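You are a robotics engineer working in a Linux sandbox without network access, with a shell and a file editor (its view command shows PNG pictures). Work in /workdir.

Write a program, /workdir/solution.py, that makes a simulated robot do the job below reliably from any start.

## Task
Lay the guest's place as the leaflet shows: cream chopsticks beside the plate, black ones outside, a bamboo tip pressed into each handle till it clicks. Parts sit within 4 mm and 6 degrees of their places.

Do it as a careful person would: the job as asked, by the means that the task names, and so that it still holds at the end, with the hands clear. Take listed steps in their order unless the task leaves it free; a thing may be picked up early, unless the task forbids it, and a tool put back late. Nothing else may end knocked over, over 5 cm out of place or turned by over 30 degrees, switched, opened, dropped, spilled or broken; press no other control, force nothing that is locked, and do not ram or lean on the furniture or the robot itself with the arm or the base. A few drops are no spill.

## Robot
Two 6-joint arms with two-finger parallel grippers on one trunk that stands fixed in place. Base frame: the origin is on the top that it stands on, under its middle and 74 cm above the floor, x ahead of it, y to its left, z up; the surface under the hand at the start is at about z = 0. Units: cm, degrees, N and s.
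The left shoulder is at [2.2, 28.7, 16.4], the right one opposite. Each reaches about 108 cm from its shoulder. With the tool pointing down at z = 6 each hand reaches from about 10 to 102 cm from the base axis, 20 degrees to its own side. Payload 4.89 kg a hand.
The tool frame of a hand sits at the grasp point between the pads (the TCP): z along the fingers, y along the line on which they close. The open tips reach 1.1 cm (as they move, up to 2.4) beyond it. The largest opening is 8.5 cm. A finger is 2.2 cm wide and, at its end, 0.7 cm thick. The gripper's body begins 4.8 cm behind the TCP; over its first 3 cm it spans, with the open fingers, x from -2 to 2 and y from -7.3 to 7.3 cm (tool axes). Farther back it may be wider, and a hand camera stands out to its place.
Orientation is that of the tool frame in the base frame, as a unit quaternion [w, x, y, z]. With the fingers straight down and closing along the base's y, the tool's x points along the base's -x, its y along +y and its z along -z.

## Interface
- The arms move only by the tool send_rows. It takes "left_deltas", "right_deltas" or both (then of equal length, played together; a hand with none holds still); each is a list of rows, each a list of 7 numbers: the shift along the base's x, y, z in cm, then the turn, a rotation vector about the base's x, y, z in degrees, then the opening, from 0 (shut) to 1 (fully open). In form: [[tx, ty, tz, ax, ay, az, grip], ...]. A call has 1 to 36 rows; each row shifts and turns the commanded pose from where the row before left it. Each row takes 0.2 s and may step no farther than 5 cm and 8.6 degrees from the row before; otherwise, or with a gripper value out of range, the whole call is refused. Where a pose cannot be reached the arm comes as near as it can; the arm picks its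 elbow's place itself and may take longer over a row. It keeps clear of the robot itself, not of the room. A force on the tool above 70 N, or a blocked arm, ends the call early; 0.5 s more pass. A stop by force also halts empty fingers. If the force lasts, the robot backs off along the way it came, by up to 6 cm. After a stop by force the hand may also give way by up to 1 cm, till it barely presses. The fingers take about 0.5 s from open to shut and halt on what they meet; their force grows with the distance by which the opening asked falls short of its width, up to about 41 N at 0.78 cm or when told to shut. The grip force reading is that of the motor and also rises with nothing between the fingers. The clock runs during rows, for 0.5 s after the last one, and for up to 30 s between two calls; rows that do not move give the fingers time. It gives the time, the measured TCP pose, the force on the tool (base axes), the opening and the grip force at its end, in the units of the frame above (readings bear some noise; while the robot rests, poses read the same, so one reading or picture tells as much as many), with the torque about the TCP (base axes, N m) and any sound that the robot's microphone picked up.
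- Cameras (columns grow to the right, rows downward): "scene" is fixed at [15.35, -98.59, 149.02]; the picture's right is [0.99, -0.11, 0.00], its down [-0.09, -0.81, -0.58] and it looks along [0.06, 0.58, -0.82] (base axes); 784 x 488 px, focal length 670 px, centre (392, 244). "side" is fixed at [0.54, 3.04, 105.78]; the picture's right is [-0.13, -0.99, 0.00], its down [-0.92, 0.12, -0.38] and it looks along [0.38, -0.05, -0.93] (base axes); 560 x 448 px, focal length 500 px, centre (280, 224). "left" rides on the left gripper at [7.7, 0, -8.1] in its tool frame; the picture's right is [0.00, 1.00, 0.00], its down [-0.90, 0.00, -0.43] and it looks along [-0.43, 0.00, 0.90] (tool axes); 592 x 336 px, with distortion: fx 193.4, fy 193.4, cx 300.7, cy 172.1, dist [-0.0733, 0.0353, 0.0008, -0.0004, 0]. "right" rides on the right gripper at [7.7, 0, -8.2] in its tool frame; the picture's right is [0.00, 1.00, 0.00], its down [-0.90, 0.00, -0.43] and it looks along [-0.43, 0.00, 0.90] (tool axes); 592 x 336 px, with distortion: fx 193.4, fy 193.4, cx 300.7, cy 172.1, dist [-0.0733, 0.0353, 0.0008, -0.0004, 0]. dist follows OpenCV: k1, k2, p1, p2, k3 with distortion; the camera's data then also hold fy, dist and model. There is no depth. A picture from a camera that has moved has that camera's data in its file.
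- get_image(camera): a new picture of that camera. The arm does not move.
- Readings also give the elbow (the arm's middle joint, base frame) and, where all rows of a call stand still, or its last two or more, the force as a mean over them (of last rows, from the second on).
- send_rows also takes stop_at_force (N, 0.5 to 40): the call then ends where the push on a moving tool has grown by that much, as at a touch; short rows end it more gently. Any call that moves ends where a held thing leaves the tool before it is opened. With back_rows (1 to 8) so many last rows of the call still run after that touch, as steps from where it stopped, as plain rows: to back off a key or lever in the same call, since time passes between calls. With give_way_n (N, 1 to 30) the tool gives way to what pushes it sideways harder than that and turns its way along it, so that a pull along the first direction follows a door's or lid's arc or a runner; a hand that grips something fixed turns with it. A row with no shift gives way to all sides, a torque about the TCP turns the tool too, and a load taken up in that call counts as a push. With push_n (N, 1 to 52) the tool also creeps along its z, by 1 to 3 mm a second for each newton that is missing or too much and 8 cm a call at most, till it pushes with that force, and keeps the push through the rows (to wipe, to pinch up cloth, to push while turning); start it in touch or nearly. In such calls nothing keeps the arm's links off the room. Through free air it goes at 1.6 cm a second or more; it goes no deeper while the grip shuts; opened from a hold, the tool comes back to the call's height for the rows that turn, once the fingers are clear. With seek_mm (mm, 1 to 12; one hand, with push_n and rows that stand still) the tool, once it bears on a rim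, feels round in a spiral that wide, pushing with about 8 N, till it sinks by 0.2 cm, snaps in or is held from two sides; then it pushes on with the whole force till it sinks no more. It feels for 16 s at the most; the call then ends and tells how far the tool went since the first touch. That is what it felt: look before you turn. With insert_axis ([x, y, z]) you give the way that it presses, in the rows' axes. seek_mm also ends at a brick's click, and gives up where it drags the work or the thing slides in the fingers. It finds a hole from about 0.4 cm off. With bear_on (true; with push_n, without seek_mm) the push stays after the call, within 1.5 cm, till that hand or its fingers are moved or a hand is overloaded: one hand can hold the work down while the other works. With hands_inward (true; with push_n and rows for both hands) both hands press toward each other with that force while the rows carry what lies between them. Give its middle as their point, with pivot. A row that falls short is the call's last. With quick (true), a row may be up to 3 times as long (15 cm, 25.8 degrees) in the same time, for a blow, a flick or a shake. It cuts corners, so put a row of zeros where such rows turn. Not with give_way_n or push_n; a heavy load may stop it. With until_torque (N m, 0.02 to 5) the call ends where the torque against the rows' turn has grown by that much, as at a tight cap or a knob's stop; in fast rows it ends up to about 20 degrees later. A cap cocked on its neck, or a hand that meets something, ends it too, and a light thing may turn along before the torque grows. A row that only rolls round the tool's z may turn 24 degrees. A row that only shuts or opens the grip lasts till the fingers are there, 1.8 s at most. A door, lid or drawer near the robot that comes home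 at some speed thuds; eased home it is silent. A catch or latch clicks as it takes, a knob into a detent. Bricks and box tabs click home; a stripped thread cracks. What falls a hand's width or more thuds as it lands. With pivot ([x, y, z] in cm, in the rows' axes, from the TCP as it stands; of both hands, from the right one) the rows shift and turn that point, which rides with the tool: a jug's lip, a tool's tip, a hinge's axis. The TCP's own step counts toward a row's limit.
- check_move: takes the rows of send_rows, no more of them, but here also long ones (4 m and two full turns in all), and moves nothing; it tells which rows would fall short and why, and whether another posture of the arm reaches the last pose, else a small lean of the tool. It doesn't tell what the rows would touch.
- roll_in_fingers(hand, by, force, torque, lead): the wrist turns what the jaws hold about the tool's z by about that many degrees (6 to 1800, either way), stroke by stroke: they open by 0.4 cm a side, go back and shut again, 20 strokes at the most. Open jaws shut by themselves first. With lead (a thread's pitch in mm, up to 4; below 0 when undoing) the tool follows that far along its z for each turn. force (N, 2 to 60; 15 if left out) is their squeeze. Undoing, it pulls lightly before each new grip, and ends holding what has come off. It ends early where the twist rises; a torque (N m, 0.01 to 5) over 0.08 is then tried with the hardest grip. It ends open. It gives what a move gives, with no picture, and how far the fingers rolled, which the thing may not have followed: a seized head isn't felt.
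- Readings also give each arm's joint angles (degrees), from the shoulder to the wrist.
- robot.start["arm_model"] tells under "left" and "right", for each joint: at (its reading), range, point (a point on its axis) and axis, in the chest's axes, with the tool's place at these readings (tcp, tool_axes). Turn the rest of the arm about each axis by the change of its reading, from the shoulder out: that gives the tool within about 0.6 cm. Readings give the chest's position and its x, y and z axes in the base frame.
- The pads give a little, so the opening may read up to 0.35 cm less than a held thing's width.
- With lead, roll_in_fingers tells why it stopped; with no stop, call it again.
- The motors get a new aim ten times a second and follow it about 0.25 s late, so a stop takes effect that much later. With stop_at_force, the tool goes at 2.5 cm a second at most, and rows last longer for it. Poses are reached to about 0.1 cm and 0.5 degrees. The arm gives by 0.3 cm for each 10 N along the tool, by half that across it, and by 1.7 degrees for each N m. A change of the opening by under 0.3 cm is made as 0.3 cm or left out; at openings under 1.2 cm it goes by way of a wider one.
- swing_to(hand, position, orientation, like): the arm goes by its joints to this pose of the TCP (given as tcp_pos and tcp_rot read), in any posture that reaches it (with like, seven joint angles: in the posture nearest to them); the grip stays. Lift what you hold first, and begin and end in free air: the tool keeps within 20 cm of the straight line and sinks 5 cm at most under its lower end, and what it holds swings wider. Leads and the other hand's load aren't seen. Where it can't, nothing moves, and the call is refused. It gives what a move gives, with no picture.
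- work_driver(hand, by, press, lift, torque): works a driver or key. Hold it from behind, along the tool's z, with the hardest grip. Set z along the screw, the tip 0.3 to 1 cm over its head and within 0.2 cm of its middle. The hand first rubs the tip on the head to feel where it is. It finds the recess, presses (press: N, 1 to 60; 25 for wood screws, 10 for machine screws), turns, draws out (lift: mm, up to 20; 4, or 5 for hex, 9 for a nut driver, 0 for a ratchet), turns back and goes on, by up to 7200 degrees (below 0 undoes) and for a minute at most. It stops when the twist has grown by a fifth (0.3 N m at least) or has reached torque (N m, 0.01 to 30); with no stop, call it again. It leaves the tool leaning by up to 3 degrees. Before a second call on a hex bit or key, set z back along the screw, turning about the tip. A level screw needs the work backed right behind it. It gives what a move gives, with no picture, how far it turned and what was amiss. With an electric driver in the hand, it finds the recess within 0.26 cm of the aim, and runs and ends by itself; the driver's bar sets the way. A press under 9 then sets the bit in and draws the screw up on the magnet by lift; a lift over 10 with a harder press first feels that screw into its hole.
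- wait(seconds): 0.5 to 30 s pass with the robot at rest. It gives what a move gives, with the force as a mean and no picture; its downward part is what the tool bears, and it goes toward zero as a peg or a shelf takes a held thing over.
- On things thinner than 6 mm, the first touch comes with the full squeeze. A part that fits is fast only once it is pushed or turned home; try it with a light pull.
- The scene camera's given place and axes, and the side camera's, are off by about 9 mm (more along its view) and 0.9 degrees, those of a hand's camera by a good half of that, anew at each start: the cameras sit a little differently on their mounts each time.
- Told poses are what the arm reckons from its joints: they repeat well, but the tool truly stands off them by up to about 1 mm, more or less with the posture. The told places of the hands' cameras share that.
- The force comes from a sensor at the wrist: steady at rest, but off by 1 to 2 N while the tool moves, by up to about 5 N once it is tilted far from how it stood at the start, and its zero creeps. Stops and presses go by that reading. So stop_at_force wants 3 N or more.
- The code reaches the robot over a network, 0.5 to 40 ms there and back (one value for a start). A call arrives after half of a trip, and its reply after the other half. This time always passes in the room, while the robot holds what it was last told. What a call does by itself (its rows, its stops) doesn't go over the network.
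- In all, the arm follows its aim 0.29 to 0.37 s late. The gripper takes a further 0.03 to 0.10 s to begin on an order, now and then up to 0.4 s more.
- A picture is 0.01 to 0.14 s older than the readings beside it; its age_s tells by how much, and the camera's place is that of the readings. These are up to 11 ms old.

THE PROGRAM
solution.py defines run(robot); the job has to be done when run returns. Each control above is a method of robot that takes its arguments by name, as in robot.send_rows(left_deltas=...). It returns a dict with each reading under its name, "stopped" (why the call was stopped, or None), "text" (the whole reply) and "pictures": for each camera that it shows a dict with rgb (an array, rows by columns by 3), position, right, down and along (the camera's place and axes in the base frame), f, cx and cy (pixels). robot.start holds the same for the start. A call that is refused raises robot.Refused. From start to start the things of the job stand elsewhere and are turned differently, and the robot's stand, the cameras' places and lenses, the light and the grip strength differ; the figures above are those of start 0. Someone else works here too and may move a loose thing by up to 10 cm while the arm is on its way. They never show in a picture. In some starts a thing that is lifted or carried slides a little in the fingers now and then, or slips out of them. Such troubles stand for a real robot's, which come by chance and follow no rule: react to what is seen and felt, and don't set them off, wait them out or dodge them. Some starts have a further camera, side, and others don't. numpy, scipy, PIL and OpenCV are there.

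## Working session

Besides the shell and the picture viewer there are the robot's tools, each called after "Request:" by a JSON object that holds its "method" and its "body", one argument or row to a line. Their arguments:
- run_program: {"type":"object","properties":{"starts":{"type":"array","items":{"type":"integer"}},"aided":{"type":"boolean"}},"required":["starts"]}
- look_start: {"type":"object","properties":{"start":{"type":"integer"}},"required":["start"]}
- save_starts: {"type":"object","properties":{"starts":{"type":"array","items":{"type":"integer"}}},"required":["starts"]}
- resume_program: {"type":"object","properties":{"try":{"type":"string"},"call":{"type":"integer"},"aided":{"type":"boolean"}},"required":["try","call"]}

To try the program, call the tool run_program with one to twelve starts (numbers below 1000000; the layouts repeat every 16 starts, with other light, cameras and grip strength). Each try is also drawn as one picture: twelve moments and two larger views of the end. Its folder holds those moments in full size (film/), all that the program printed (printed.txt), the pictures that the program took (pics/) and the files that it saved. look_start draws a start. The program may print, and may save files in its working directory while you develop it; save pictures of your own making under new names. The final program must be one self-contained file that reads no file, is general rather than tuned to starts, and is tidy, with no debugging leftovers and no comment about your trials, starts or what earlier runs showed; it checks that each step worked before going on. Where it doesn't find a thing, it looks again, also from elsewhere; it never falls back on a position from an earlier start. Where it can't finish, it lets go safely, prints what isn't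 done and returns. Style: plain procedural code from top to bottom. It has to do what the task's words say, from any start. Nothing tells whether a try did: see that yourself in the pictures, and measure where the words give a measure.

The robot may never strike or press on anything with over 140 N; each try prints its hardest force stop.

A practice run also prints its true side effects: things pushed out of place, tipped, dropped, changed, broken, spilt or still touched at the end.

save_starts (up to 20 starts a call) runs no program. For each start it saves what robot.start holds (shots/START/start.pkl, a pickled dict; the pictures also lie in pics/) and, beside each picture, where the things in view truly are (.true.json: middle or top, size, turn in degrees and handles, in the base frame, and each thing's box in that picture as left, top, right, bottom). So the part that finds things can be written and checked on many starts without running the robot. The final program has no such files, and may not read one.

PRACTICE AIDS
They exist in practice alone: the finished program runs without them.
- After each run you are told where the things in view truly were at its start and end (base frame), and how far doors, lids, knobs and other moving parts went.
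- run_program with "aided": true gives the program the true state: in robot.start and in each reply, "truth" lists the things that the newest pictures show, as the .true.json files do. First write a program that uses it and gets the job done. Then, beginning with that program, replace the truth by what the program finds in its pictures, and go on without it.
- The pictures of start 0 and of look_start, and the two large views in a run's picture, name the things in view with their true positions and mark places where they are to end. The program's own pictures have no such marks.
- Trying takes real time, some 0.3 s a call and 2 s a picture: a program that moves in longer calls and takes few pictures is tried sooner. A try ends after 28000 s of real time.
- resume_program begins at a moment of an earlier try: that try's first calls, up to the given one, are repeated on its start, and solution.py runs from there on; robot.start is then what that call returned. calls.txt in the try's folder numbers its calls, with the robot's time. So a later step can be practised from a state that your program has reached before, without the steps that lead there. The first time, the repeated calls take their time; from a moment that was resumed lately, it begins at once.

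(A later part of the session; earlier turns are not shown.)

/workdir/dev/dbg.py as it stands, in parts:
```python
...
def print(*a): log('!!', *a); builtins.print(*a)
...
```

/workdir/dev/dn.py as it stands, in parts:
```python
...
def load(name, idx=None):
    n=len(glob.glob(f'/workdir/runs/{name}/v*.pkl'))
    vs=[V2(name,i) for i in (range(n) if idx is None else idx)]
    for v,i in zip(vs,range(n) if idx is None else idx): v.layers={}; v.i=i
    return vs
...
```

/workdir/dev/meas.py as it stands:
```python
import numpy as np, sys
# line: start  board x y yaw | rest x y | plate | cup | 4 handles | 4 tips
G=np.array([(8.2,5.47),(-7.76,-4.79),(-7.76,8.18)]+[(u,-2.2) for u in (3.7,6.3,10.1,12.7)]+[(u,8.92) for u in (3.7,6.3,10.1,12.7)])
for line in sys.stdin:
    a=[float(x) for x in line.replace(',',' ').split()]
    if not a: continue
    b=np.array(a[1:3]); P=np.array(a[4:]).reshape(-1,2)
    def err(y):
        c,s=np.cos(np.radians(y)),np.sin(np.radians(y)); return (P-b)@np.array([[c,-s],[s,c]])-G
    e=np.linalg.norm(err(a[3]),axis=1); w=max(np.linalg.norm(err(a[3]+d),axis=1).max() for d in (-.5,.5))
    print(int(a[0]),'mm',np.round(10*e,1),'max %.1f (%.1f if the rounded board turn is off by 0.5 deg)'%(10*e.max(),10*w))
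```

```bash
cd /workdir/dev; cp ../solution.py bak/final_046.py; python meas.py <<E
24008 32.6 3.7 -88 38.4 -4.3 27.6 11.6 40.7 11.9 30.6 0.0 30.7 -2.7 30.8 -6.5 30.9 -9.1 41.8 0.2 41.8 -2.4 41.9 -6.2 42.0 -8.8
25017 32.6 8.7 -91 38.0 0.5 27.9 16.6 40.8 16.4 30.1 5.1 30.2 2.4 30.2 -1.4 30.1 -4.0 41.2 4.9 41.3 2.3 41.3 -1.5 41.2 -4.1
26010 35.1 -1.6 -95 40.0 -10.3 30.9 6.6 43.8 5.5 32.7 -5.2 32.5 -7.8 32.1 -11.6 31.9 -14.2 43.8 -6.1 43.5 -8.7 43.2 -12.4 43.0 -15.1
27019 32.2 3.3 -90 37.9 -4.8 27.5 11.0 40.2 11.3 29.9 -0.4 29.9 -3.1 30.1 -6.6 30.1 -9.5 41.1 -0.3 41.1 -2.9 41.2 -6.8 41.2 -9.3
29021 32.6 3.5 -90 38.1 -4.7 27.9 11.3 40.9 11.3 30.4 -0.2 30.4 -2.8 30.5 -6.6 30.4 -9.2 41.5 -0.2 41.5 -2.8 41.6 -6.6 41.5 -9.2
30014 30.5 -1.2 86 25.7 7.3 34.6 -9.3 21.9 -8.3 33.1 2.3 33.2 5.0 33.5 8.7 33.8 11.3 22.0 3.1 22.1 5.7 22.4 9.5 22.7 12.1
31023 32.9 4.4 -88 38.7 -3.6 27.8 12.1 40.9 12.6 30.8 0.6 31.0 -2.0 31.0 -5.7 31.1 -8.3 41.9 0.9 42.2 -1.7 42.1 -5.4 42.2 -8.0
E
cd /workdir/runs/046_start28012; ls pics | grep png | head -90 | tr '\n' ' '; echo; awk '{printf "%s:%s:%s ", $1,$2,substr($4,1,2)}' calls.txt | cut -c1-5200
```

```text
24008 mm [0.5 3.2 2.5 1.  0.8 0.5 0.6 1.9 1.3 1.2 1.3] max 3.2 (3.8 if the rounded board turn is off by 0.5 deg)
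25017 mm [1.2 0.7 1.4 2.4 1.  0.5 0.9 2.6 1.2 0.7 1.1] max 2.6 (2.9 if the rounded board turn is off by 0.5 deg)
26010 mm [1.7 1.2 1.5 1.6 1.8 1.5 1.7 1.4 0.8 1.  1.4] max 1.8 (2.7 if the rounded board turn is off by 0.5 deg)
27019 mm [2.5 1.1 3.  1.  1.4 2.2 1.4 1.  1.  0.8 1.3] max 3.0 (4.0 if the rounded board turn is off by 0.5 deg)
29021 mm [0.3 1.  1.3 0.  0.  1.  0.  0.2 0.2 0.8 0.2] max 1.3 (1.9 if the rounded board turn is off by 0.5 deg)
30014 mm [1.  1.4 1.2 1.5 1.  1.  2.2 1.4 0.6 0.9 2.1] max 2.2 (3.4 if the rounded board turn is off by 0.5 deg)
31023 mm [0.5 1.2 1.9 0.4 0.8 0.9 0.8 1.2 2.  0.7 0.6] max 2.0 (2.3 if the rounded board turn is off by 0.5 deg)
000_left.png 000_right.png 000_scene.png 000_side.png 011_left.png 015_left.png 018_left.png 022_left.png 025_left.png 029_left.png 033_left.png 036_left.png 039_left.png 042_left.png 046_left.png 052_right.png 055_right.png 059_right.png 062_right.png 066_right.png 069_right.png 072_right.png 075_right.png 079_right.png 1004_right.png 1007_right.png 100_left.png 1010_right.png 1013_right.png 1016_right.png 1019_right.png 1024_left.png 1027_left.png 1031_left.png 1034_left.png 1037_left.png 103_left.png 1042_right.png 1045_right.png 1048_right.png 1051_right.png 1054_right.png 1059_left.png 1062_left.png 1065_left.png 1068_left.png 1071_left.png 1075_left.png 107_left.png 1080_right.png 1083_right.png 1086_right.png 1089_right.png 1092_right.png 1097_left.png 1100_left.png 1103_left.png 1106_left.png 1109_left.png 110_left.png 1112_left.png 1117_right.png 1120_right.png 1123_right.png 1126_right.png 1129_right.png 1132_right.png 1138_left.png 113_left.png 1141_left.png 1144_left.png 1147_left.png 1150_left.png 1155_right.png 1158_right.png 1161_right.png 1164_right.png 1167_right.png 1172_left.png 1175_left.png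 1178_left.png 117_left.png 1181_left.png 1184_left.png 1187_left.png 1193_right.png 1196_right.png 1199_right.png 1202_right.png 1205_right.png 
1:2.0:se 2:4.4:se 3:4.4:ch 4:6.8:se 5:6.8:ch 6:9.0:se 7:9.0:ch 8:12.0:se 9:12.1:ge 10:13.5:ch 11:17.1:se 12:17.2:ge 13:17.2:ch 14:20.8:se 15:20.8:ge 16:20.8:ch 17:23.0:se 18:23.1:ge 19:23.1:ch 20:26.7:se 21:26.7:ge 22:27.0:ch 23:30.6:se 24:30.6:ge 25:32.2:ch 26:35.8:se 27:35.8:ge 28:35.9:ch 29:37.5:se 30:37.5:ge 31:37.5:ch 32:39.1:se 33:39.1:ge 34:39.1:ch 35:40.7:se 36:40.8:ge 37:40.8:ch 38:47.0:se 39:47.0:ge 40:47.0:ch 41:50.6:se 42:50.6:ch 43:55.0:se 44:55.1:ge 45:55.1:ch 46:58.7:se 47:58.7:ge 48:58.7:ch 49:60.9:se 50:60.9:ge 51:61.0:ch 52:64.6:se 53:64.6:ge 54:64.9:ch 55:66.5:se 56:66.5:ge 57:66.5:ch 58:68.1:se 59:68.1:ge 60:68.2:ch 61:69.8:se 62:69.8:ge 63:69.8:ch 64:71.4:se 65:71.4:ge 66:71.4:ch 67:73.0:se 68:73.0:ge 69:103.0:ch 70:105.9:se 71:107.1:se 72:107.1:ch 73:107.1:ch 74:107.1:ch 75:107.2:ch 76:107.2:ch 77:107.2:ch 78:107.2:ch 79:110.8:se 80:112.0:se 81:112.0:ch 82:114.8:se 83:114.9:ch 84:117.9:se 85:119.1:se 86:119.1:ge 87:120.4:ch 88:124.0:se 89:124.0:ge 90:124.0:ch 91:125.7:se 92:125.7:ge 93:125.7:ch 94:127.3:se 95:127.3:ge 96:127.3:ch 97:128.9:se 98:129.0:ge 99:129.0:ch 100:135.2:se 101:135.2:ge 102:135.2:ch 103:138.8:se 104:138.9:ch 105:142.9:se 106:144.1:se 107:144.1:ge 108:144.1:ch 109:145.7:se 110:145.7:ge 111:145.8:ch 112:147.4:se 113:147.4:ge 114:147.4:ch 115:149.0:se 116:149.0:ge 117:149.1:ch 118:150.7:se 119:150.7:ge 120:152.3:ch 121:155.1:se 122:156.5:se 123:156.6:ch 124:156.6:ch 125:156.8:ch 126:162.2:se 127:162.2:ge 128:163.0:se 129:167.8:se 130:168.8:se 131:170.2:se 132:170.4:ch 133:171.4:se 134:178.1:se 135:179.1:se 136:181.1:se 137:181.1:ch 138:181.2:ch 139:181.2:ch 140:181.2:ch 141:182.4:se 142:182.5:ch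 143:188.5:se 144:188.5:ch 145:191.3:se 146:191.3:ch 147:194.3:se 148:194.3:ge 149:195.6:ch 150:199.2:se 151:199.2:ge 152:199.2:ch 153:200.8:se 154:200.9:ge 155:200.9:ch 156:202.5:se 157:202.5:ge 158:202.6:ch 159:204.2:se 160:204.2:ge 161:204.2:ch 162:210.4:se 163:210.4:ge 164:210.4:ch 165:214.0:se 166:214.1:ch 167:218.1:se 168:219.3:se 169:219.3:ge 170:219.3:ch 171:220.9:se 172:220.9:ge 173:220.9:ch 174:222.6:se 175:222.6:ge 176:222.6:ch 177:224.2:se 178:224.2:ge 179:224.2:ch 180:225.8:se 181:225.8:ge 182:227.4:ch 183:231.1:se 184:231.2:ch 185:231.2:ch 186:233.6:se 187:233.6:ge 188:234.5:se 189:239.3:se 190:240.8:se 191:242.2:se 192:242.3:ch 193:245.9:se 194:246.7:se 195:251.6:se 196:252.6:se 197:254.6:se 198:254.6:ch 199:258.0:se 200:259.2:se 201:259.3:ch 202:259.3:ch 203:259.3:ch 204:259.4:ch 205:259.4:ch 206:259.4:ch 207:259.4:ch 208:259.4:ch 209:265.8:se 210:265.8:ge 211:266.6:se 212:271.4:se 213:272.4:se 214:273.8:se 215:273.9:ch 216:277.8:se 217:279.8:se 218:279.8:ch 219:282.6:se 220:283.6:se 221:283.6:ch 222:289.2:se 223:289.3:ch 224:292.3:se 225:292.3:ge 226:292.7:ch 227:296.3:se 228:296.3:ge 229:296.3:ch 230:297.9:se 231:297.9:ge 232:298.0:ch 233:299.6:se 234:299.6:ge 235:299.6:ch 236:301.2:se 237:301.2:ge 238:301.3:ch 239:307.5:se 240:307.5:ge 241:307.5:ch 242:311.1:se 243:311.1:ch 244:315.1:se 245:316.5:se 246:316.5:ge 247:316.6:ch 248:318.2:se 249:318.2:ge 250:318.2:ch 251:319.8:se 252:319.8:ge 253:319.9:ch 254:321.4:se 255:321.5:ge 256:321.5:ch 257:323.1:se 258:323.1:ge 259:329.6:ch 260:333.2:se 261:333.2:ch 262:335.8:se 263:335.8:ge 264:335.9:ch 265:337.4:se 266:337.5:ge 267:337.5:ch 268:339.5:se 269:339.5:ge 270:339.5:ch 271:341.1:se 272:341.1:ge 273:341.2:ch 274:343.2:se 275:343.2:ge 276:343.2:ch 277:344.8:se 278:344.8:ge 279:353.5:ch 280:355.5:se 281:355.5:ch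 282:359.5:se 283:359.5:ge 284:359.6:ch 285:361.2:se 286:361.2:ge 287:361.2:ch 288:363.2:se 289:363.2:ge 290:363.2:ch 291:364.9:se 292:364.9:ge 293:364.9:ch 294:366.9:se 295:366.9:ge 296:366.9:ch 297:368.6:se 298:368.6:ge 299:380.3:ch 300:383.1:se 301:383.1:ch 302:386.7:se 303:386.7:ge 304:386.7:ch 305:388.3:se 306:388.3:ge 307:388.4:ch 308:390.0:se 309:390.0:ge 310:390.0:ch 311:396.2:se 312:396.2:ge 313:396.2:ch 314:397.8:se 315:397.9:ge 316:410.7:ch 317:414.3:se 318:414.3:ch 319:418.1:se 320:418.1:ge 321:418.2:ch 322:419.8:se 323:419.8:ge 324:419.8:ch 325:421.4:se 326:421.4:ge 327:421.5:ch 328:423.1:se 329:423.1:ge 330:423.1:ch 331:425.0:se 332:425.0:ge 333:440.3:ch 334:443.9:se 335:443.9:ch 336:446.9:se 337:446.9:ge 338:447.2:ch 339:450.9:se 340:450.9:ge 341:450.9:ch 342:452.5:se 343:452.5:ge 344:452.6:ch 345:454.1:se 346:454.2:ge 347:454.2:ch 348:455.8:se 349:455.8:ge 350:455.8:ch 351:462.1:se 352:462.1:ge 353:462.1:ch 354:465.7:se 355:465.7:ch 356:469.7:se 357:469.7:ge 358:469.8:ch 359:471.4:se 360:471.4:ge 361:471.4:ch 362:473.0:se 363:473.0:ge 364:473.1:ch 365:474.6:se 366:474.7:ge 367:474.7:ch 368:476.3:se 369:476.3:ge 370:482.1:ch 371:485.7:se 372:485.7:ch 373:488.3:se 374:488.3:ge 375:488.4:ch 376:490.0:se 377:490.0:ge 378:490.0:ch 379:492.0:se 380:492.0:ge 381:492.1:ch 382:493.7:se 383:493.7:ge 384:493.7:ch 385:495.7:se 386:495.7:ge 387:495.8:ch 388:497.5:se 389:497.5:ge 390:505.8:ch 391:507.8:se 392:507.8:ch 393:511.8:se 394:511.9:ge 395:511.9:ch 396:513.5:se 397:513.5:ge 398:513.5:ch 399:515.5:se 400:515.5:ge 401:515.6:ch 402:517.2:se 403:517.2:ge 404:517.2:ch 405:519.2:se 406:519.2:ge 407:519.3:ch 408:520.9:se 409:520.9:ge 410:532.1:ch 411:534.9:se 412:535.0:ch 413:538.6:se 414:538.6:ge 4
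```

View /workdir/runs/046_start28012/film.png

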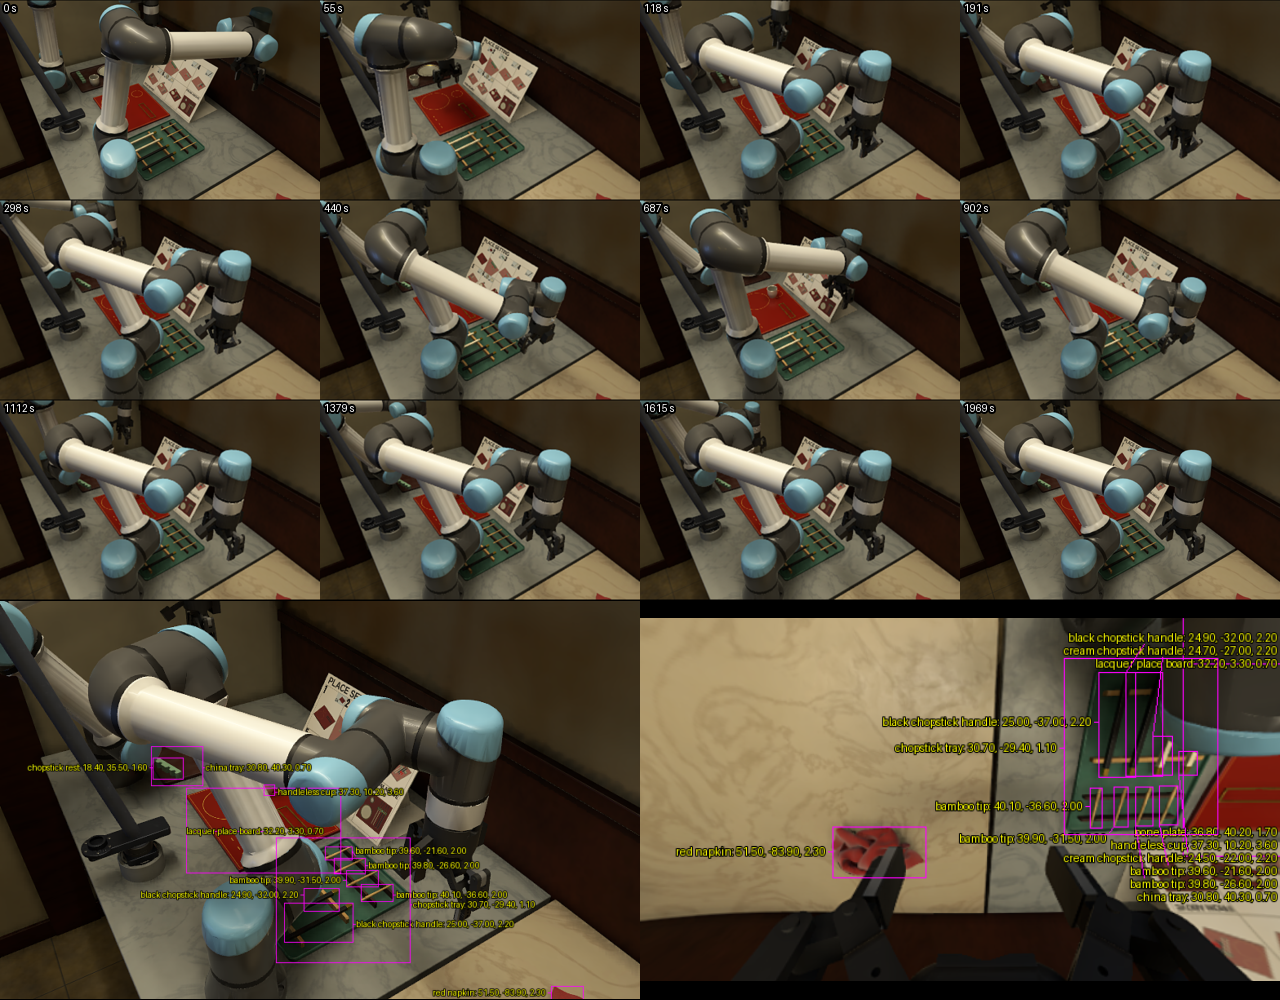

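```bash
cd /workdir/runs/046_start28012; ls pics | grep png | sort -n | sed -n 24,62p | tr '\n' ' '; python - <<'E'
import cv2,glob,numpy as np,json
fs=sorted(glob.glob('pics/*.png'),key=lambda f:int(f[5:].split('_')[0]))
fs=[f for f in fs if 'scene' not in f and 'side' not in f]
for f in fs[8:60]:
    try:
        j=json.load(open(f[:-4]+'.json')); print(f[5:],np.round(j['position'],1).tolist(),end='; ')
    except Exception as e: print(f,e)
E
```

```text
079_right.png 100_left.png 103_left.png 107_left.png 110_left.png 113_left.png 117_left.png 124_right.png 127_right.png 130_right.png 133_right.png 137_right.png 146_right.png 170_left.png 173_left.png 176_left.png 180_left.png 183_left.png 186_left.png 193_right.png 196_right.png 199_right.png 202_right.png 206_right.png 212_left.png 237_right.png 254_left.png 257_left.png 261_left.png 264_left.png 267_left.png 270_left.png 277_right.png 280_right.png 283_right.png 286_right.png 289_right.png 295_left.png 298_left.png 033_left.png [34.1, 6.3, 30.0]; 036_left.png [34.2, 16.2, 30.0]; 039_left.png [34.2, 26.3, 30.0]; 042_left.png [34.2, 36.3, 30.0]; 046_left.png [34.2, 46.2, 30.0]; 052_right.png [32.2, -4.4, 23.1]; 055_right.png [24.6, 14.3, 23.1]; 059_right.png [24.5, -7.8, 23.0]; 062_right.png [32.3, 10.9, 23.0]; 066_right.png [34.1, 0.3, 29.9]; 069_right.png [34.1, -9.8, 29.9]; 072_right.png [34.2, -19.8, 29.9]; 075_right.png [34.2, -29.7, 29.9]; 079_right.png [34.2, -39.8, 29.9]; 100_left.png [29.9, -0.0, 46.0]; 103_left.png [34.3, 6.3, 30.0]; 107_left.png [34.2, 16.3, 29.9]; 110_left.png [34.2, 26.3, 30.0]; 113_left.png [34.2, 36.3, 30.0]; 117_left.png [34.2, 46.4, 30.0]; 124_right.png [34.2, 0.2, 29.9]; 127_right.png [34.2, -9.8, 29.9]; 130_right.png [34.3, -19.7, 29.9]; 133_right.png [34.3, -29.7, 29.9]; 137_right.png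 [34.4, -39.8, 29.9]; 146_right.png [19.8, 41.0, 18.5]; 170_left.png [30.0, -0.1, 46.0]; 173_left.png [34.1, 6.2, 30.0]; 176_left.png [34.0, 16.3, 30.0]; 180_left.png [34.1, 26.2, 30.0]; 183_left.png [34.1, 36.4, 30.0]; 186_left.png [34.1, 46.2, 29.9]; 193_right.png [34.1, 0.2, 30.0]; 196_right.png [34.2, -9.8, 29.9]; 199_right.png [34.2, -19.9, 30.0]; 202_right.png [34.2, -29.8, 30.0]; 206_right.png [34.3, -39.8, 29.9]; 212_left.png [20.1, 32.7, 18.5]; 237_right.png [19.6, 34.7, 17.9]; 254_left.png [30.0, -0.1, 46.0]; 257_left.png [34.2, 6.3, 30.0]; 261_left.png [34.2, 16.2, 30.0]; 264_left.png [34.2, 26.2, 30.0]; 267_left.png [34.2, 36.2, 29.9]; 270_left.png [34.3, 46.4, 29.9]; 277_right.png [34.3, 0.3, 29.8]; 280_right.png [34.3, -9.7, 29.8]; 283_right.png [34.3, -19.7, 29.9]; 286_right.png [34.3, -29.8, 29.9]; 289_right.png [34.3, -39.8, 29.9]; 295_left.png [29.2, 10.4, 30.0]; 298_left.png [40.3, 10.3, 29.9]; 
```

```bash
cd /workdir/runs/046_start28012; python - <<'E'
import cv2,numpy as np
fs=['042_left','146_right','183_left','237_right','267_left','264_left']
ims=[cv2.imread(f'pics/{f}.png') for f in fs]
for im,f in zip(ims,fs): cv2.putText(im,f,(5,15),0,0.5,(0,255,255),1)
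cv2.imwrite('/workdir/view/v46a.png',np.vstack([np.hstack(ims[i:i+2]) for i in range(0,6,2)]))
E
cat /workdir/dev/dbg.py; cat /workdir/dev/x60.py; cat /workdir/dev/inj.py
```

```text
# ======== debugging wrappers (development only)
import pickle, sys, time, traceback, builtins
np.set_printoptions(precision=2, suppress=True, linewidth=220)
_LOG = open('log.txt', 'w', buffering=1)
def log(*a): builtins.print(*a, file=_LOG)
def print(*a): log('!!', *a); builtins.print(*a)
def kind_of(name):
    for k, n in (('cream', 'cream'), ('black', 'black'), ('tip', 'bamboo'), ('rest', 'k rest'), ('plate', 'plate'), ('cup', 'cup'), ('board', 'board')):
        if n in name: return k
def tplace(t):
    k = kind_of(t['name']); c = list(t['centre'])
    if k in ('cream', 'black', 'tip'): return np.array(c + [t['yaw'] + 90, 90 - t['tilt']], float)
    if k == 'board': c[2] = 1.0
    return np.array(c + [t['yaw'], t['tilt']], float)
class Stop(Exception): pass
class Spy:
    def __init__(s, robot): s.r = robot; s.last = {}; s.n = {}
    def __getattr__(s, name):
        f = getattr(s.r, name)
        if name not in ('get_image', 'send_rows', 'check_move', 'wait'): return f
        def g(**k):
            s.n[name] = s.n.get(name, 0) + 1
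            s.last[name] = r = f(**k); return r
        return g
_look, _send, _run, _reachable, _sight, _go, _inspect, _survey, _feel = look, send, run, reachable, sight, go, inspect, survey, feel
ROUNDS = 7; _N = [0]; _JOB = [None]; STOP_AFTER_SURVEY = False
def _stack(n=4):
    f = sys._getframe(2); names = []
    while f and len(names) < n:
        if not f.f_code.co_name.startswith(('<', '_', 'wrapped')) and f.f_code.co_name not in ('run', 'look_from', 'work', 'paths') and f.f_code.co_name not in names: names.append(f.f_code.co_name)
        f = f.f_back
    return names
def look(job, hand):
    _JOB[0] = job
    v = _look(job, hand)
    v.truth = job.robot.last['get_image'].get('truth') or []
    if _N[0] == 0: log('get_image keys', list(job.robot.last['get_image']))
    d = {a: b for a, b in vars(v).items() if a != 'layers'}
    d['rgb'] = v.rgb.astype(np.uint8); d['aim'] = job.aim[hand]; d['by'] = _stack(3)
    d['board'] = job.board; d['mount'] = dict(job.mount); d['t'] = job.reply.get('t'); d['covered'] = set(job.covered)
    d['parts'] = [(p.name, p.kind, p.place) for p in job.parts]; d['pose'] = measured_pose(job, hand)
    d['load'] = {h: l and (l.part.name, l.part.kind, riding(l.part.place, l.pose, measured_pose(job, h))) for h, l in job.load.items()}
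    pickle.dump(d, open(f'v{_N[0]:03d}.pkl', 'wb')); log(f'  [v{_N[0]:03d} {hand} {" ".join(d["by"])} call {sum(job.robot.n.values())}]'); _N[0] += 1
    return v
def _terr(truth, kind, place):
    ts = [tplace(t) for t in truth if kind_of(t['name']) == kind]
    if not ts: return None
    t = min(ts, key=lambda t: np.linalg.norm(t[:3] - place[:3]))
    if kind in RIMS: return np.r_[place[:3] - t[:3], t[4]]
    return np.r_[to_thing(t, place[:3]), wrap(place[3] - t[3], 180 if kind == 'rest' else 360), place[4] - t[4]]
def sight(views, kind, place, slack):
    try: f = _sight(views, kind, place, slack)
    except Setback:
        log('     sight FAILED', kind, 'exp-truth', _terr(views[0].truth, kind, place)); raise
    log('     sight', kind, 'moved', np.r_[to_thing(place, f[:3]), f[3:] - place[3:]], 'err', _terr(views[0].truth, kind, f), 'clar', np.array([clarity(v, kind, f) for v in views]))
    return f
def inspect(job, hand, part, tolerance):
    e = _inspect(job, hand, part, tolerance); truth = job.robot.last['get_image'].get('truth') or []
    b = [tplace(t) for t in truth if kind_of(t['name']) == 'board']
    log('     inspect', part.name, e, to_thing(job.board, part.place[:3])[:2] - part.goal[:2], 'board err', (job.board - b[0])[[0, 1]] if b else None,
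        'true', b and min((to_thing(np.r_[b[0][:3], job.board[3], 0], tplace(t)[:3])[:2] - part.goal[:2] for t in truth if kind_of(t['name']) == part.kind), key=np.linalg.norm, default=None))
    return e
def survey(job):
    t = time.process_time(); log('== survey t', job.reply['t']); truth = {}
    n0 = _N[0]
    try: _survey(job)
    except Setback as e:
        if not STOP_AFTER_SURVEY: raise
        print(e)
    finally:
        for k in range(n0, _N[0]):
            for x in pickle.load(open(f'v{k:03d}.pkl', 'rb'))['truth']: truth[x['name'], tuple(x['centre'])] = x
        log('   board', job.board, 'mount', job.mount, 'cpu', round(time.process_time() - t), 'leaf', job.fixtures and job.fixtures[0][0])
        for p in job.parts: log('   stock', p.name, p.place, p.done, None if p.place is None else _terr(list(truth.values()), p.kind, p.place))
    if STOP_AFTER_SURVEY: raise Stop
def send(job, hand, rows, **o):
    s = _send(job, hand, rows, **o)
    extra = [l for l in job.reply['text'].split('\n') if not l.startswith(('t:', 'left_', 'right_', 'chest', 'left joints', 'right joints', 'truth'))]
    if extra: log('  >>', job.reply['t'], hand, ' '.join(_stack()[1:]), ':', ' | '.join(extra).replace("the force on the tool changed by as much as was asked; the commanded pose now lies on the row's line, as far along as the tool got", 'touch')[:300], reading(job, hand, 'ft_force'), reading(job, hand, 'width'))
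    return s
def go(job, hand, *poses, **o):
    try: _go(job, hand, *poses, **o)
    finally:
        miss = measured_pose(job, hand) - unwound(hand, poses[-1])
        if np.abs(miss[:3]).max() > 0.06 or np.abs(miss[3:]).max() > 0.4: log('     miss', hand, _stack(2), miss)
def feel(job, hand, shift, force, **o):
    a = job.aim[hand]; r = _feel(job, hand, shift, force, **o); d = (job.aim[hand] - a)[:3]; n = np.linalg.norm(shift) + 1e-9
    log('     feel', hand, _stack(1), 'asked %.2f went %.2f' % (n, d @ shift / n), 'aside', d - shift * (d @ shift) / n / n, r, reading(job, hand, 'ft_force'))
    return r
def reachable(job, *legs):
    r = _reachable(job, *legs)
    if not r: log('   unreach', _stack(2), [(h, np.round(p[-1])) for h, p in legs], job.robot.last['check_move']['text'].replace('\n', ' ')[:110])
    return r
def _traced(name):
    f = globals()[name]
    def wrapped(job, part, *a):
        if name in ('lay', 'join', 'make_room'): log('==', name, part.name, part.place, 't', job.reply['t'])
        r = f(job, part, *a)
        if name.startswith('plan'): log('   plan', r)
        return r
    globals()[name] = wrapped
for _name in ('lay', 'join', 'make_room', 'plan_carry', 'plan_joining'): _traced(_name)
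def _verdict(job):
    truth = job.robot.get_image(camera='scene').get('truth') or []
    for k in range(_N[0] - 1, -1, -1):
        have = {}
        for t in truth: have[t['name']] = have.get(t['name'], 0) + 1
        older = pickle.load(open(f'v{k:03d}.pkl', 'rb'))['truth']
        truth += [t for t in older if t['name'] not in have]
    b = [tplace(t) for t in truth if kind_of(t['name']) == 'board']
    if not b: return
    b = np.r_[b[0][:3], job.board[3], 0]; out = []
    for p in job.parts:
        ts = [to_thing(b, tplace(t)[:3]) - p.goal[:3] for t in truth if kind_of(t['name']) == p.kind]
        out.append(min((np.linalg.norm(t) for t in ts), default=99)); log('final', p.name, min(ts, key=np.linalg.norm) if ts else None)
    print('errors', np.array(out))
def run(robot):
    spy = Spy(robot); t = time.time()
    try: _run(spy)
    except Stop: pass
    except Exception: print(traceback.format_exc()[-600:])
    if not STOP_AFTER_SURVEY: _verdict(_JOB[0])
    print('calls', spy.n, 'real', round(time.time() - t), 'cpu', round(time.process_time()))

# ---- repeated injected drops of the rest (development only)
ROUNDS = 1
_go2, _DROP, _sb = go, [None], sight_board
def go(job, hand, *poses, **o):
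    load = job.load[hand]
    if load and _DROP[0] is not None and o.get('step') == 2.0 and 'let_go' not in _stack(6):
        dist, _DROP[0] = _DROP[0], None
        rows = rows_through(job.aim[hand], [unwound(hand, p) for p in poses], 0.0, 2.0, 5.0)
        k = min(int(np.searchsorted(np.cumsum(np.hypot(*np.array(rows)[:, :2].T)), dist)), len(rows) - 3, 33)
        rows = rows[:k + 2]
        for r in rows[k:]: r[6] = (GRIPPED[load.part.kind] + 1.0) / JAWS
        send(job, hand, rows); job.aim[hand] = measured_pose(job, hand)
        send(job, hand, [[0.0] * 7])
        log('== DROP at', job.aim[hand], 'path', [np.round(p).tolist() for p in poses])
        raise Setback('dropped')
    return _go2(job, hand, *poses, **o)
def _rest_truth(job):
    for cam in ('scene', 'left', 'right'):
        for t in job.robot.get_image(camera=cam).get('truth') or []:
            if kind_of(t['name']) == 'rest': return t['centre'], t['yaw'], t['tilt']
def work(job):
    global sight_board
    let_go(job); survey(job)
    rest = job.parts[0]; home = rest.place.copy(); cup = job.parts[9].place.copy()
    rng = np.random.default_rng(int(job.robot.start['pictures']['scene']['rgb'][::7, ::7].astype(int).sum()))
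    for dist in rng.permutation([rng.uniform(a, b) for a, b in ((3, 9), (9, 14), (14, 20), (20, 28), (28, 42))]):
        _DROP[0], rest.setbacks, notes, seen = dist, 0, [], None
        for n in range(5):
            try:
                if n:
                    let_go(job); seen = seen or _rest_truth(job); survey(job)
                try:
                    if rest.setbacks: make_room(job, rest)
                    lay(job, rest); break
                except Setback: rest.setbacks += 1; raise
            except Setback as e: notes.append(str(e)[:22]); log('!! Setback', e)
        else:
            print('FAILED %.0f' % dist, seen, notes[1:]); let_go(job); raise Stop
        print('ok %.0f' % dist, seen, notes[1:])
        if np.hypot(*(job.parts[9].place - cup)[:2]) > 12:
            sight_board = lambda *a: None
            try: carry(job, job.parts[9], (*to_thing(job.board, cup[:3]), 0, 0))
            except Setback as e: print('no cup return', e); raise Stop
        sight_board = lambda *a: None
        rest.setbacks = 0
        try: carry(job, rest, (*to_thing(job.board, home[:3]), home[3] - job.board[3], 0))
        except Setback as e: print('no return', e); raise Stop
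        sight_board = _sb; job.covered = set(); let_go(job)
    raise Stop
def _verdict(job): pass

# ---- injected slips (development only)
ROUNDS = 10
_go2, _take2, _DROPS, _RNG = go, take, {}, [None]
_run2 = run
def go(job, hand, *poses, **o):
    load = job.load[hand]
    if load and load.part.name in _DROPS and o.get('step') == 2.0 and 'let_go' not in _stack(6):
        frac = _DROPS.pop(load.part.name)
        ps = [unwound(hand, p) for p in poses]
        rows = rows_through(job.aim[hand], ps, 0.0, 2.0, 5.0); k = min(int(frac * len(rows)), len(rows) - 1)
        for j in range(k, min(k + 2, len(rows))): rows[j][6] = min(1.0, (GRIPPED[load.part.kind] + 1.0) / JAWS)
        log('== DROP', load.part.name, frac, 'row', k, len(rows))
        for j in range(0, len(rows), 36): send(job, hand, rows[j:j + 36])
        job.aim[hand] = measured_pose(job, hand)
        log('   width', reading(job, hand, 'width'))
        return
    return _go2(job, hand, *poses, **o)
def run(robot):
    rng = np.random.default_rng(int(robot.start['pictures']['scene']['rgb'][::7, ::7].astype(int).sum()))
    names = [p.name for p in list_parts()]
    for group in (names[:1] + names[9:], names[1:5], names[5:9]):
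        _DROPS[str(rng.choice(group))] = round(float(rng.uniform(0.05, 0.9)), 2)
    print('drops', _DROPS)
    _run2(robot)
_grasps, _SKIP = grasps, [0]
def grasps(kind, exact):
    g = _grasps(kind, exact)
    return g[_SKIP[0]:] + g[:_SKIP[0]] if kind == 'rest' and not _JOB[0].parts[0].setbacks else g
_run3 = run
def run(robot):
    _SKIP[0] = (4, 8, 10)[int(robot.start['pictures']['scene']['rgb'][::5, ::5].astype(int).sum()) % 3]
    _run3(robot)
```

View /workdir/view/v46a.png

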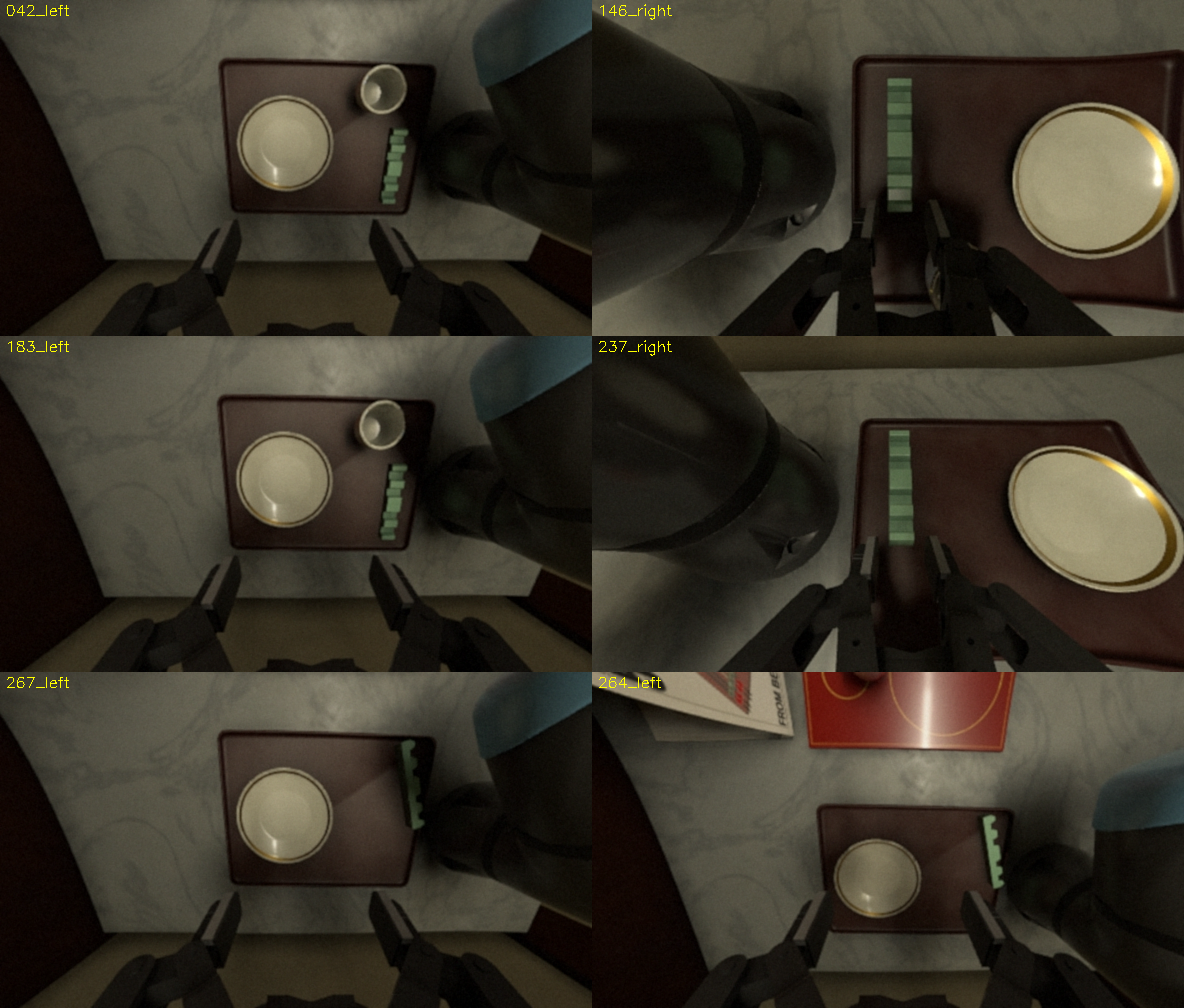

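```bash
cd /workdir/dev; cat > x61.py <<'E'

# ---- only the rest (development only)
ROUNDS = 4
_lay61 = lay
def lay(job, part):
    if part.kind != 'rest': raise Stop
    return _lay61(job, part)
def _verdict(job): pass
E
cat p[0-9]_*.py dbg.py x61.py > ../solution.py; cat sim2.py | head -70; cat t57.py | head -50
```

```text
"""planner-only dry run over random layouts"""
import sim
from sim import *
def new_job(n):
    rng=np.random.default_rng(n); U=rng.uniform
    job=_nj(0); T=L[0]
    dx=5*rng.integers(2); y=5*rng.integers(-1,2)+U(2.5,4.6); turned=n%2
    job.board=np.array([(U(25,31.5) if n%4==3 else U(30,33)) if turned else dx+U(30,33),y,1,U(-180,180) if turned else U(-96,-84),0])
    if turned and n%4==1: dx=5
    foot=np.array([dx+U(58.5,61.5)-FOOT,y,0,U(-4,4),0]); G['find_leaflet']=lambda v,b:foot; note_fixtures(job,None)
    old={k:np.array([*t['centre'][:2],0,t['yaw'],0.]) for t in T for k in ('china','chopstick tray') if k in t['name']}
    new={'china':np.array([U(30.5,37.5)+dx*U(0,1),y+U(32,37),0,U(-97,-83),0]),'chopstick tray':np.array([dx+U(30.5,33.2),y-U(31,34),0,U(-94,-86),0])}
    for p in job.parts:
        k='chopstick tray' if p.kind in STICKS else 'china'
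        p.place=np.r_[to_base(new[k],to_thing(old[k],p.place[:3])),p.place[3]+new[k][3]-old[k][3],0]
    return job
_nj=sim.new_job
def one(n):
    job=new_job(n); out=[]
    for _ in range(14):
        try:
            let_go(job)
            for part in job.parts:
                if part.done: continue
                try:
                    if part.setbacks: make_room(job,part)
                    if not part.clicked: (G['join'] if part.kind=='tip' else G['lay'])(job,part)
                except Setback: part.setbacks+=1; raise
                part.done=True
            break
        except Setback as e: out.append(f'{part.name}: {e}'[:60])
    ok=all(p.done for p in job.parts)
    return n,ok,f'{n} {"ok" if ok else "FAIL"} board {job.board[[0,1,3]].round()} rest0 {new_job(n).parts[0].place[[0,1,3]].round()} {len(out)} {sorted(set(out))} {job.notes[:2]}',bool(out or job.notes)
if __name__=='__main__':
    with mp.Pool(2) as p:
        R=[]
        for r in p.imap(one,range(int(sys.argv[1]),int(sys.argv[2]))):
            R.append(r[1])
            if r[3]: print(r[2][:260],flush=True)
    print(sum(R),'of',len(R))
from sim import *
_p=G['paths']; _g=G['go']; LAST=[None]
def paths(job,hand,end,style):
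    for p in _p(job,hand,end,style): LAST[0]=(style,len(p),p); yield p
def go(job,h,*poses,**o):
    if o.get('step')==2.0: job.out.append(f'{job.load[h].part.kind[:2]}:{LAST[0][0][0]}{LAST[0][1]}z{poses[0][2]:.0f}')
    _g(job,h,*poses,**o)
G.update(paths=paths,go=go)
def one(n):
    job=new_job(n); job.out=[]; t=time.process_time()
    try:
        for part in job.parts: (G['join'] if part.kind=='tip' else G['lay'])(job,part); part.done=True
    except Setback as e: job.out.append(f'FAIL {e}')
    return f'{n} {" ".join(job.out)} {job.notes[:1]} cpu {time.process_time()-t:.0f}'
with mp.Pool(2) as p:
    for r in p.imap(one,range(16)): print(r)
```

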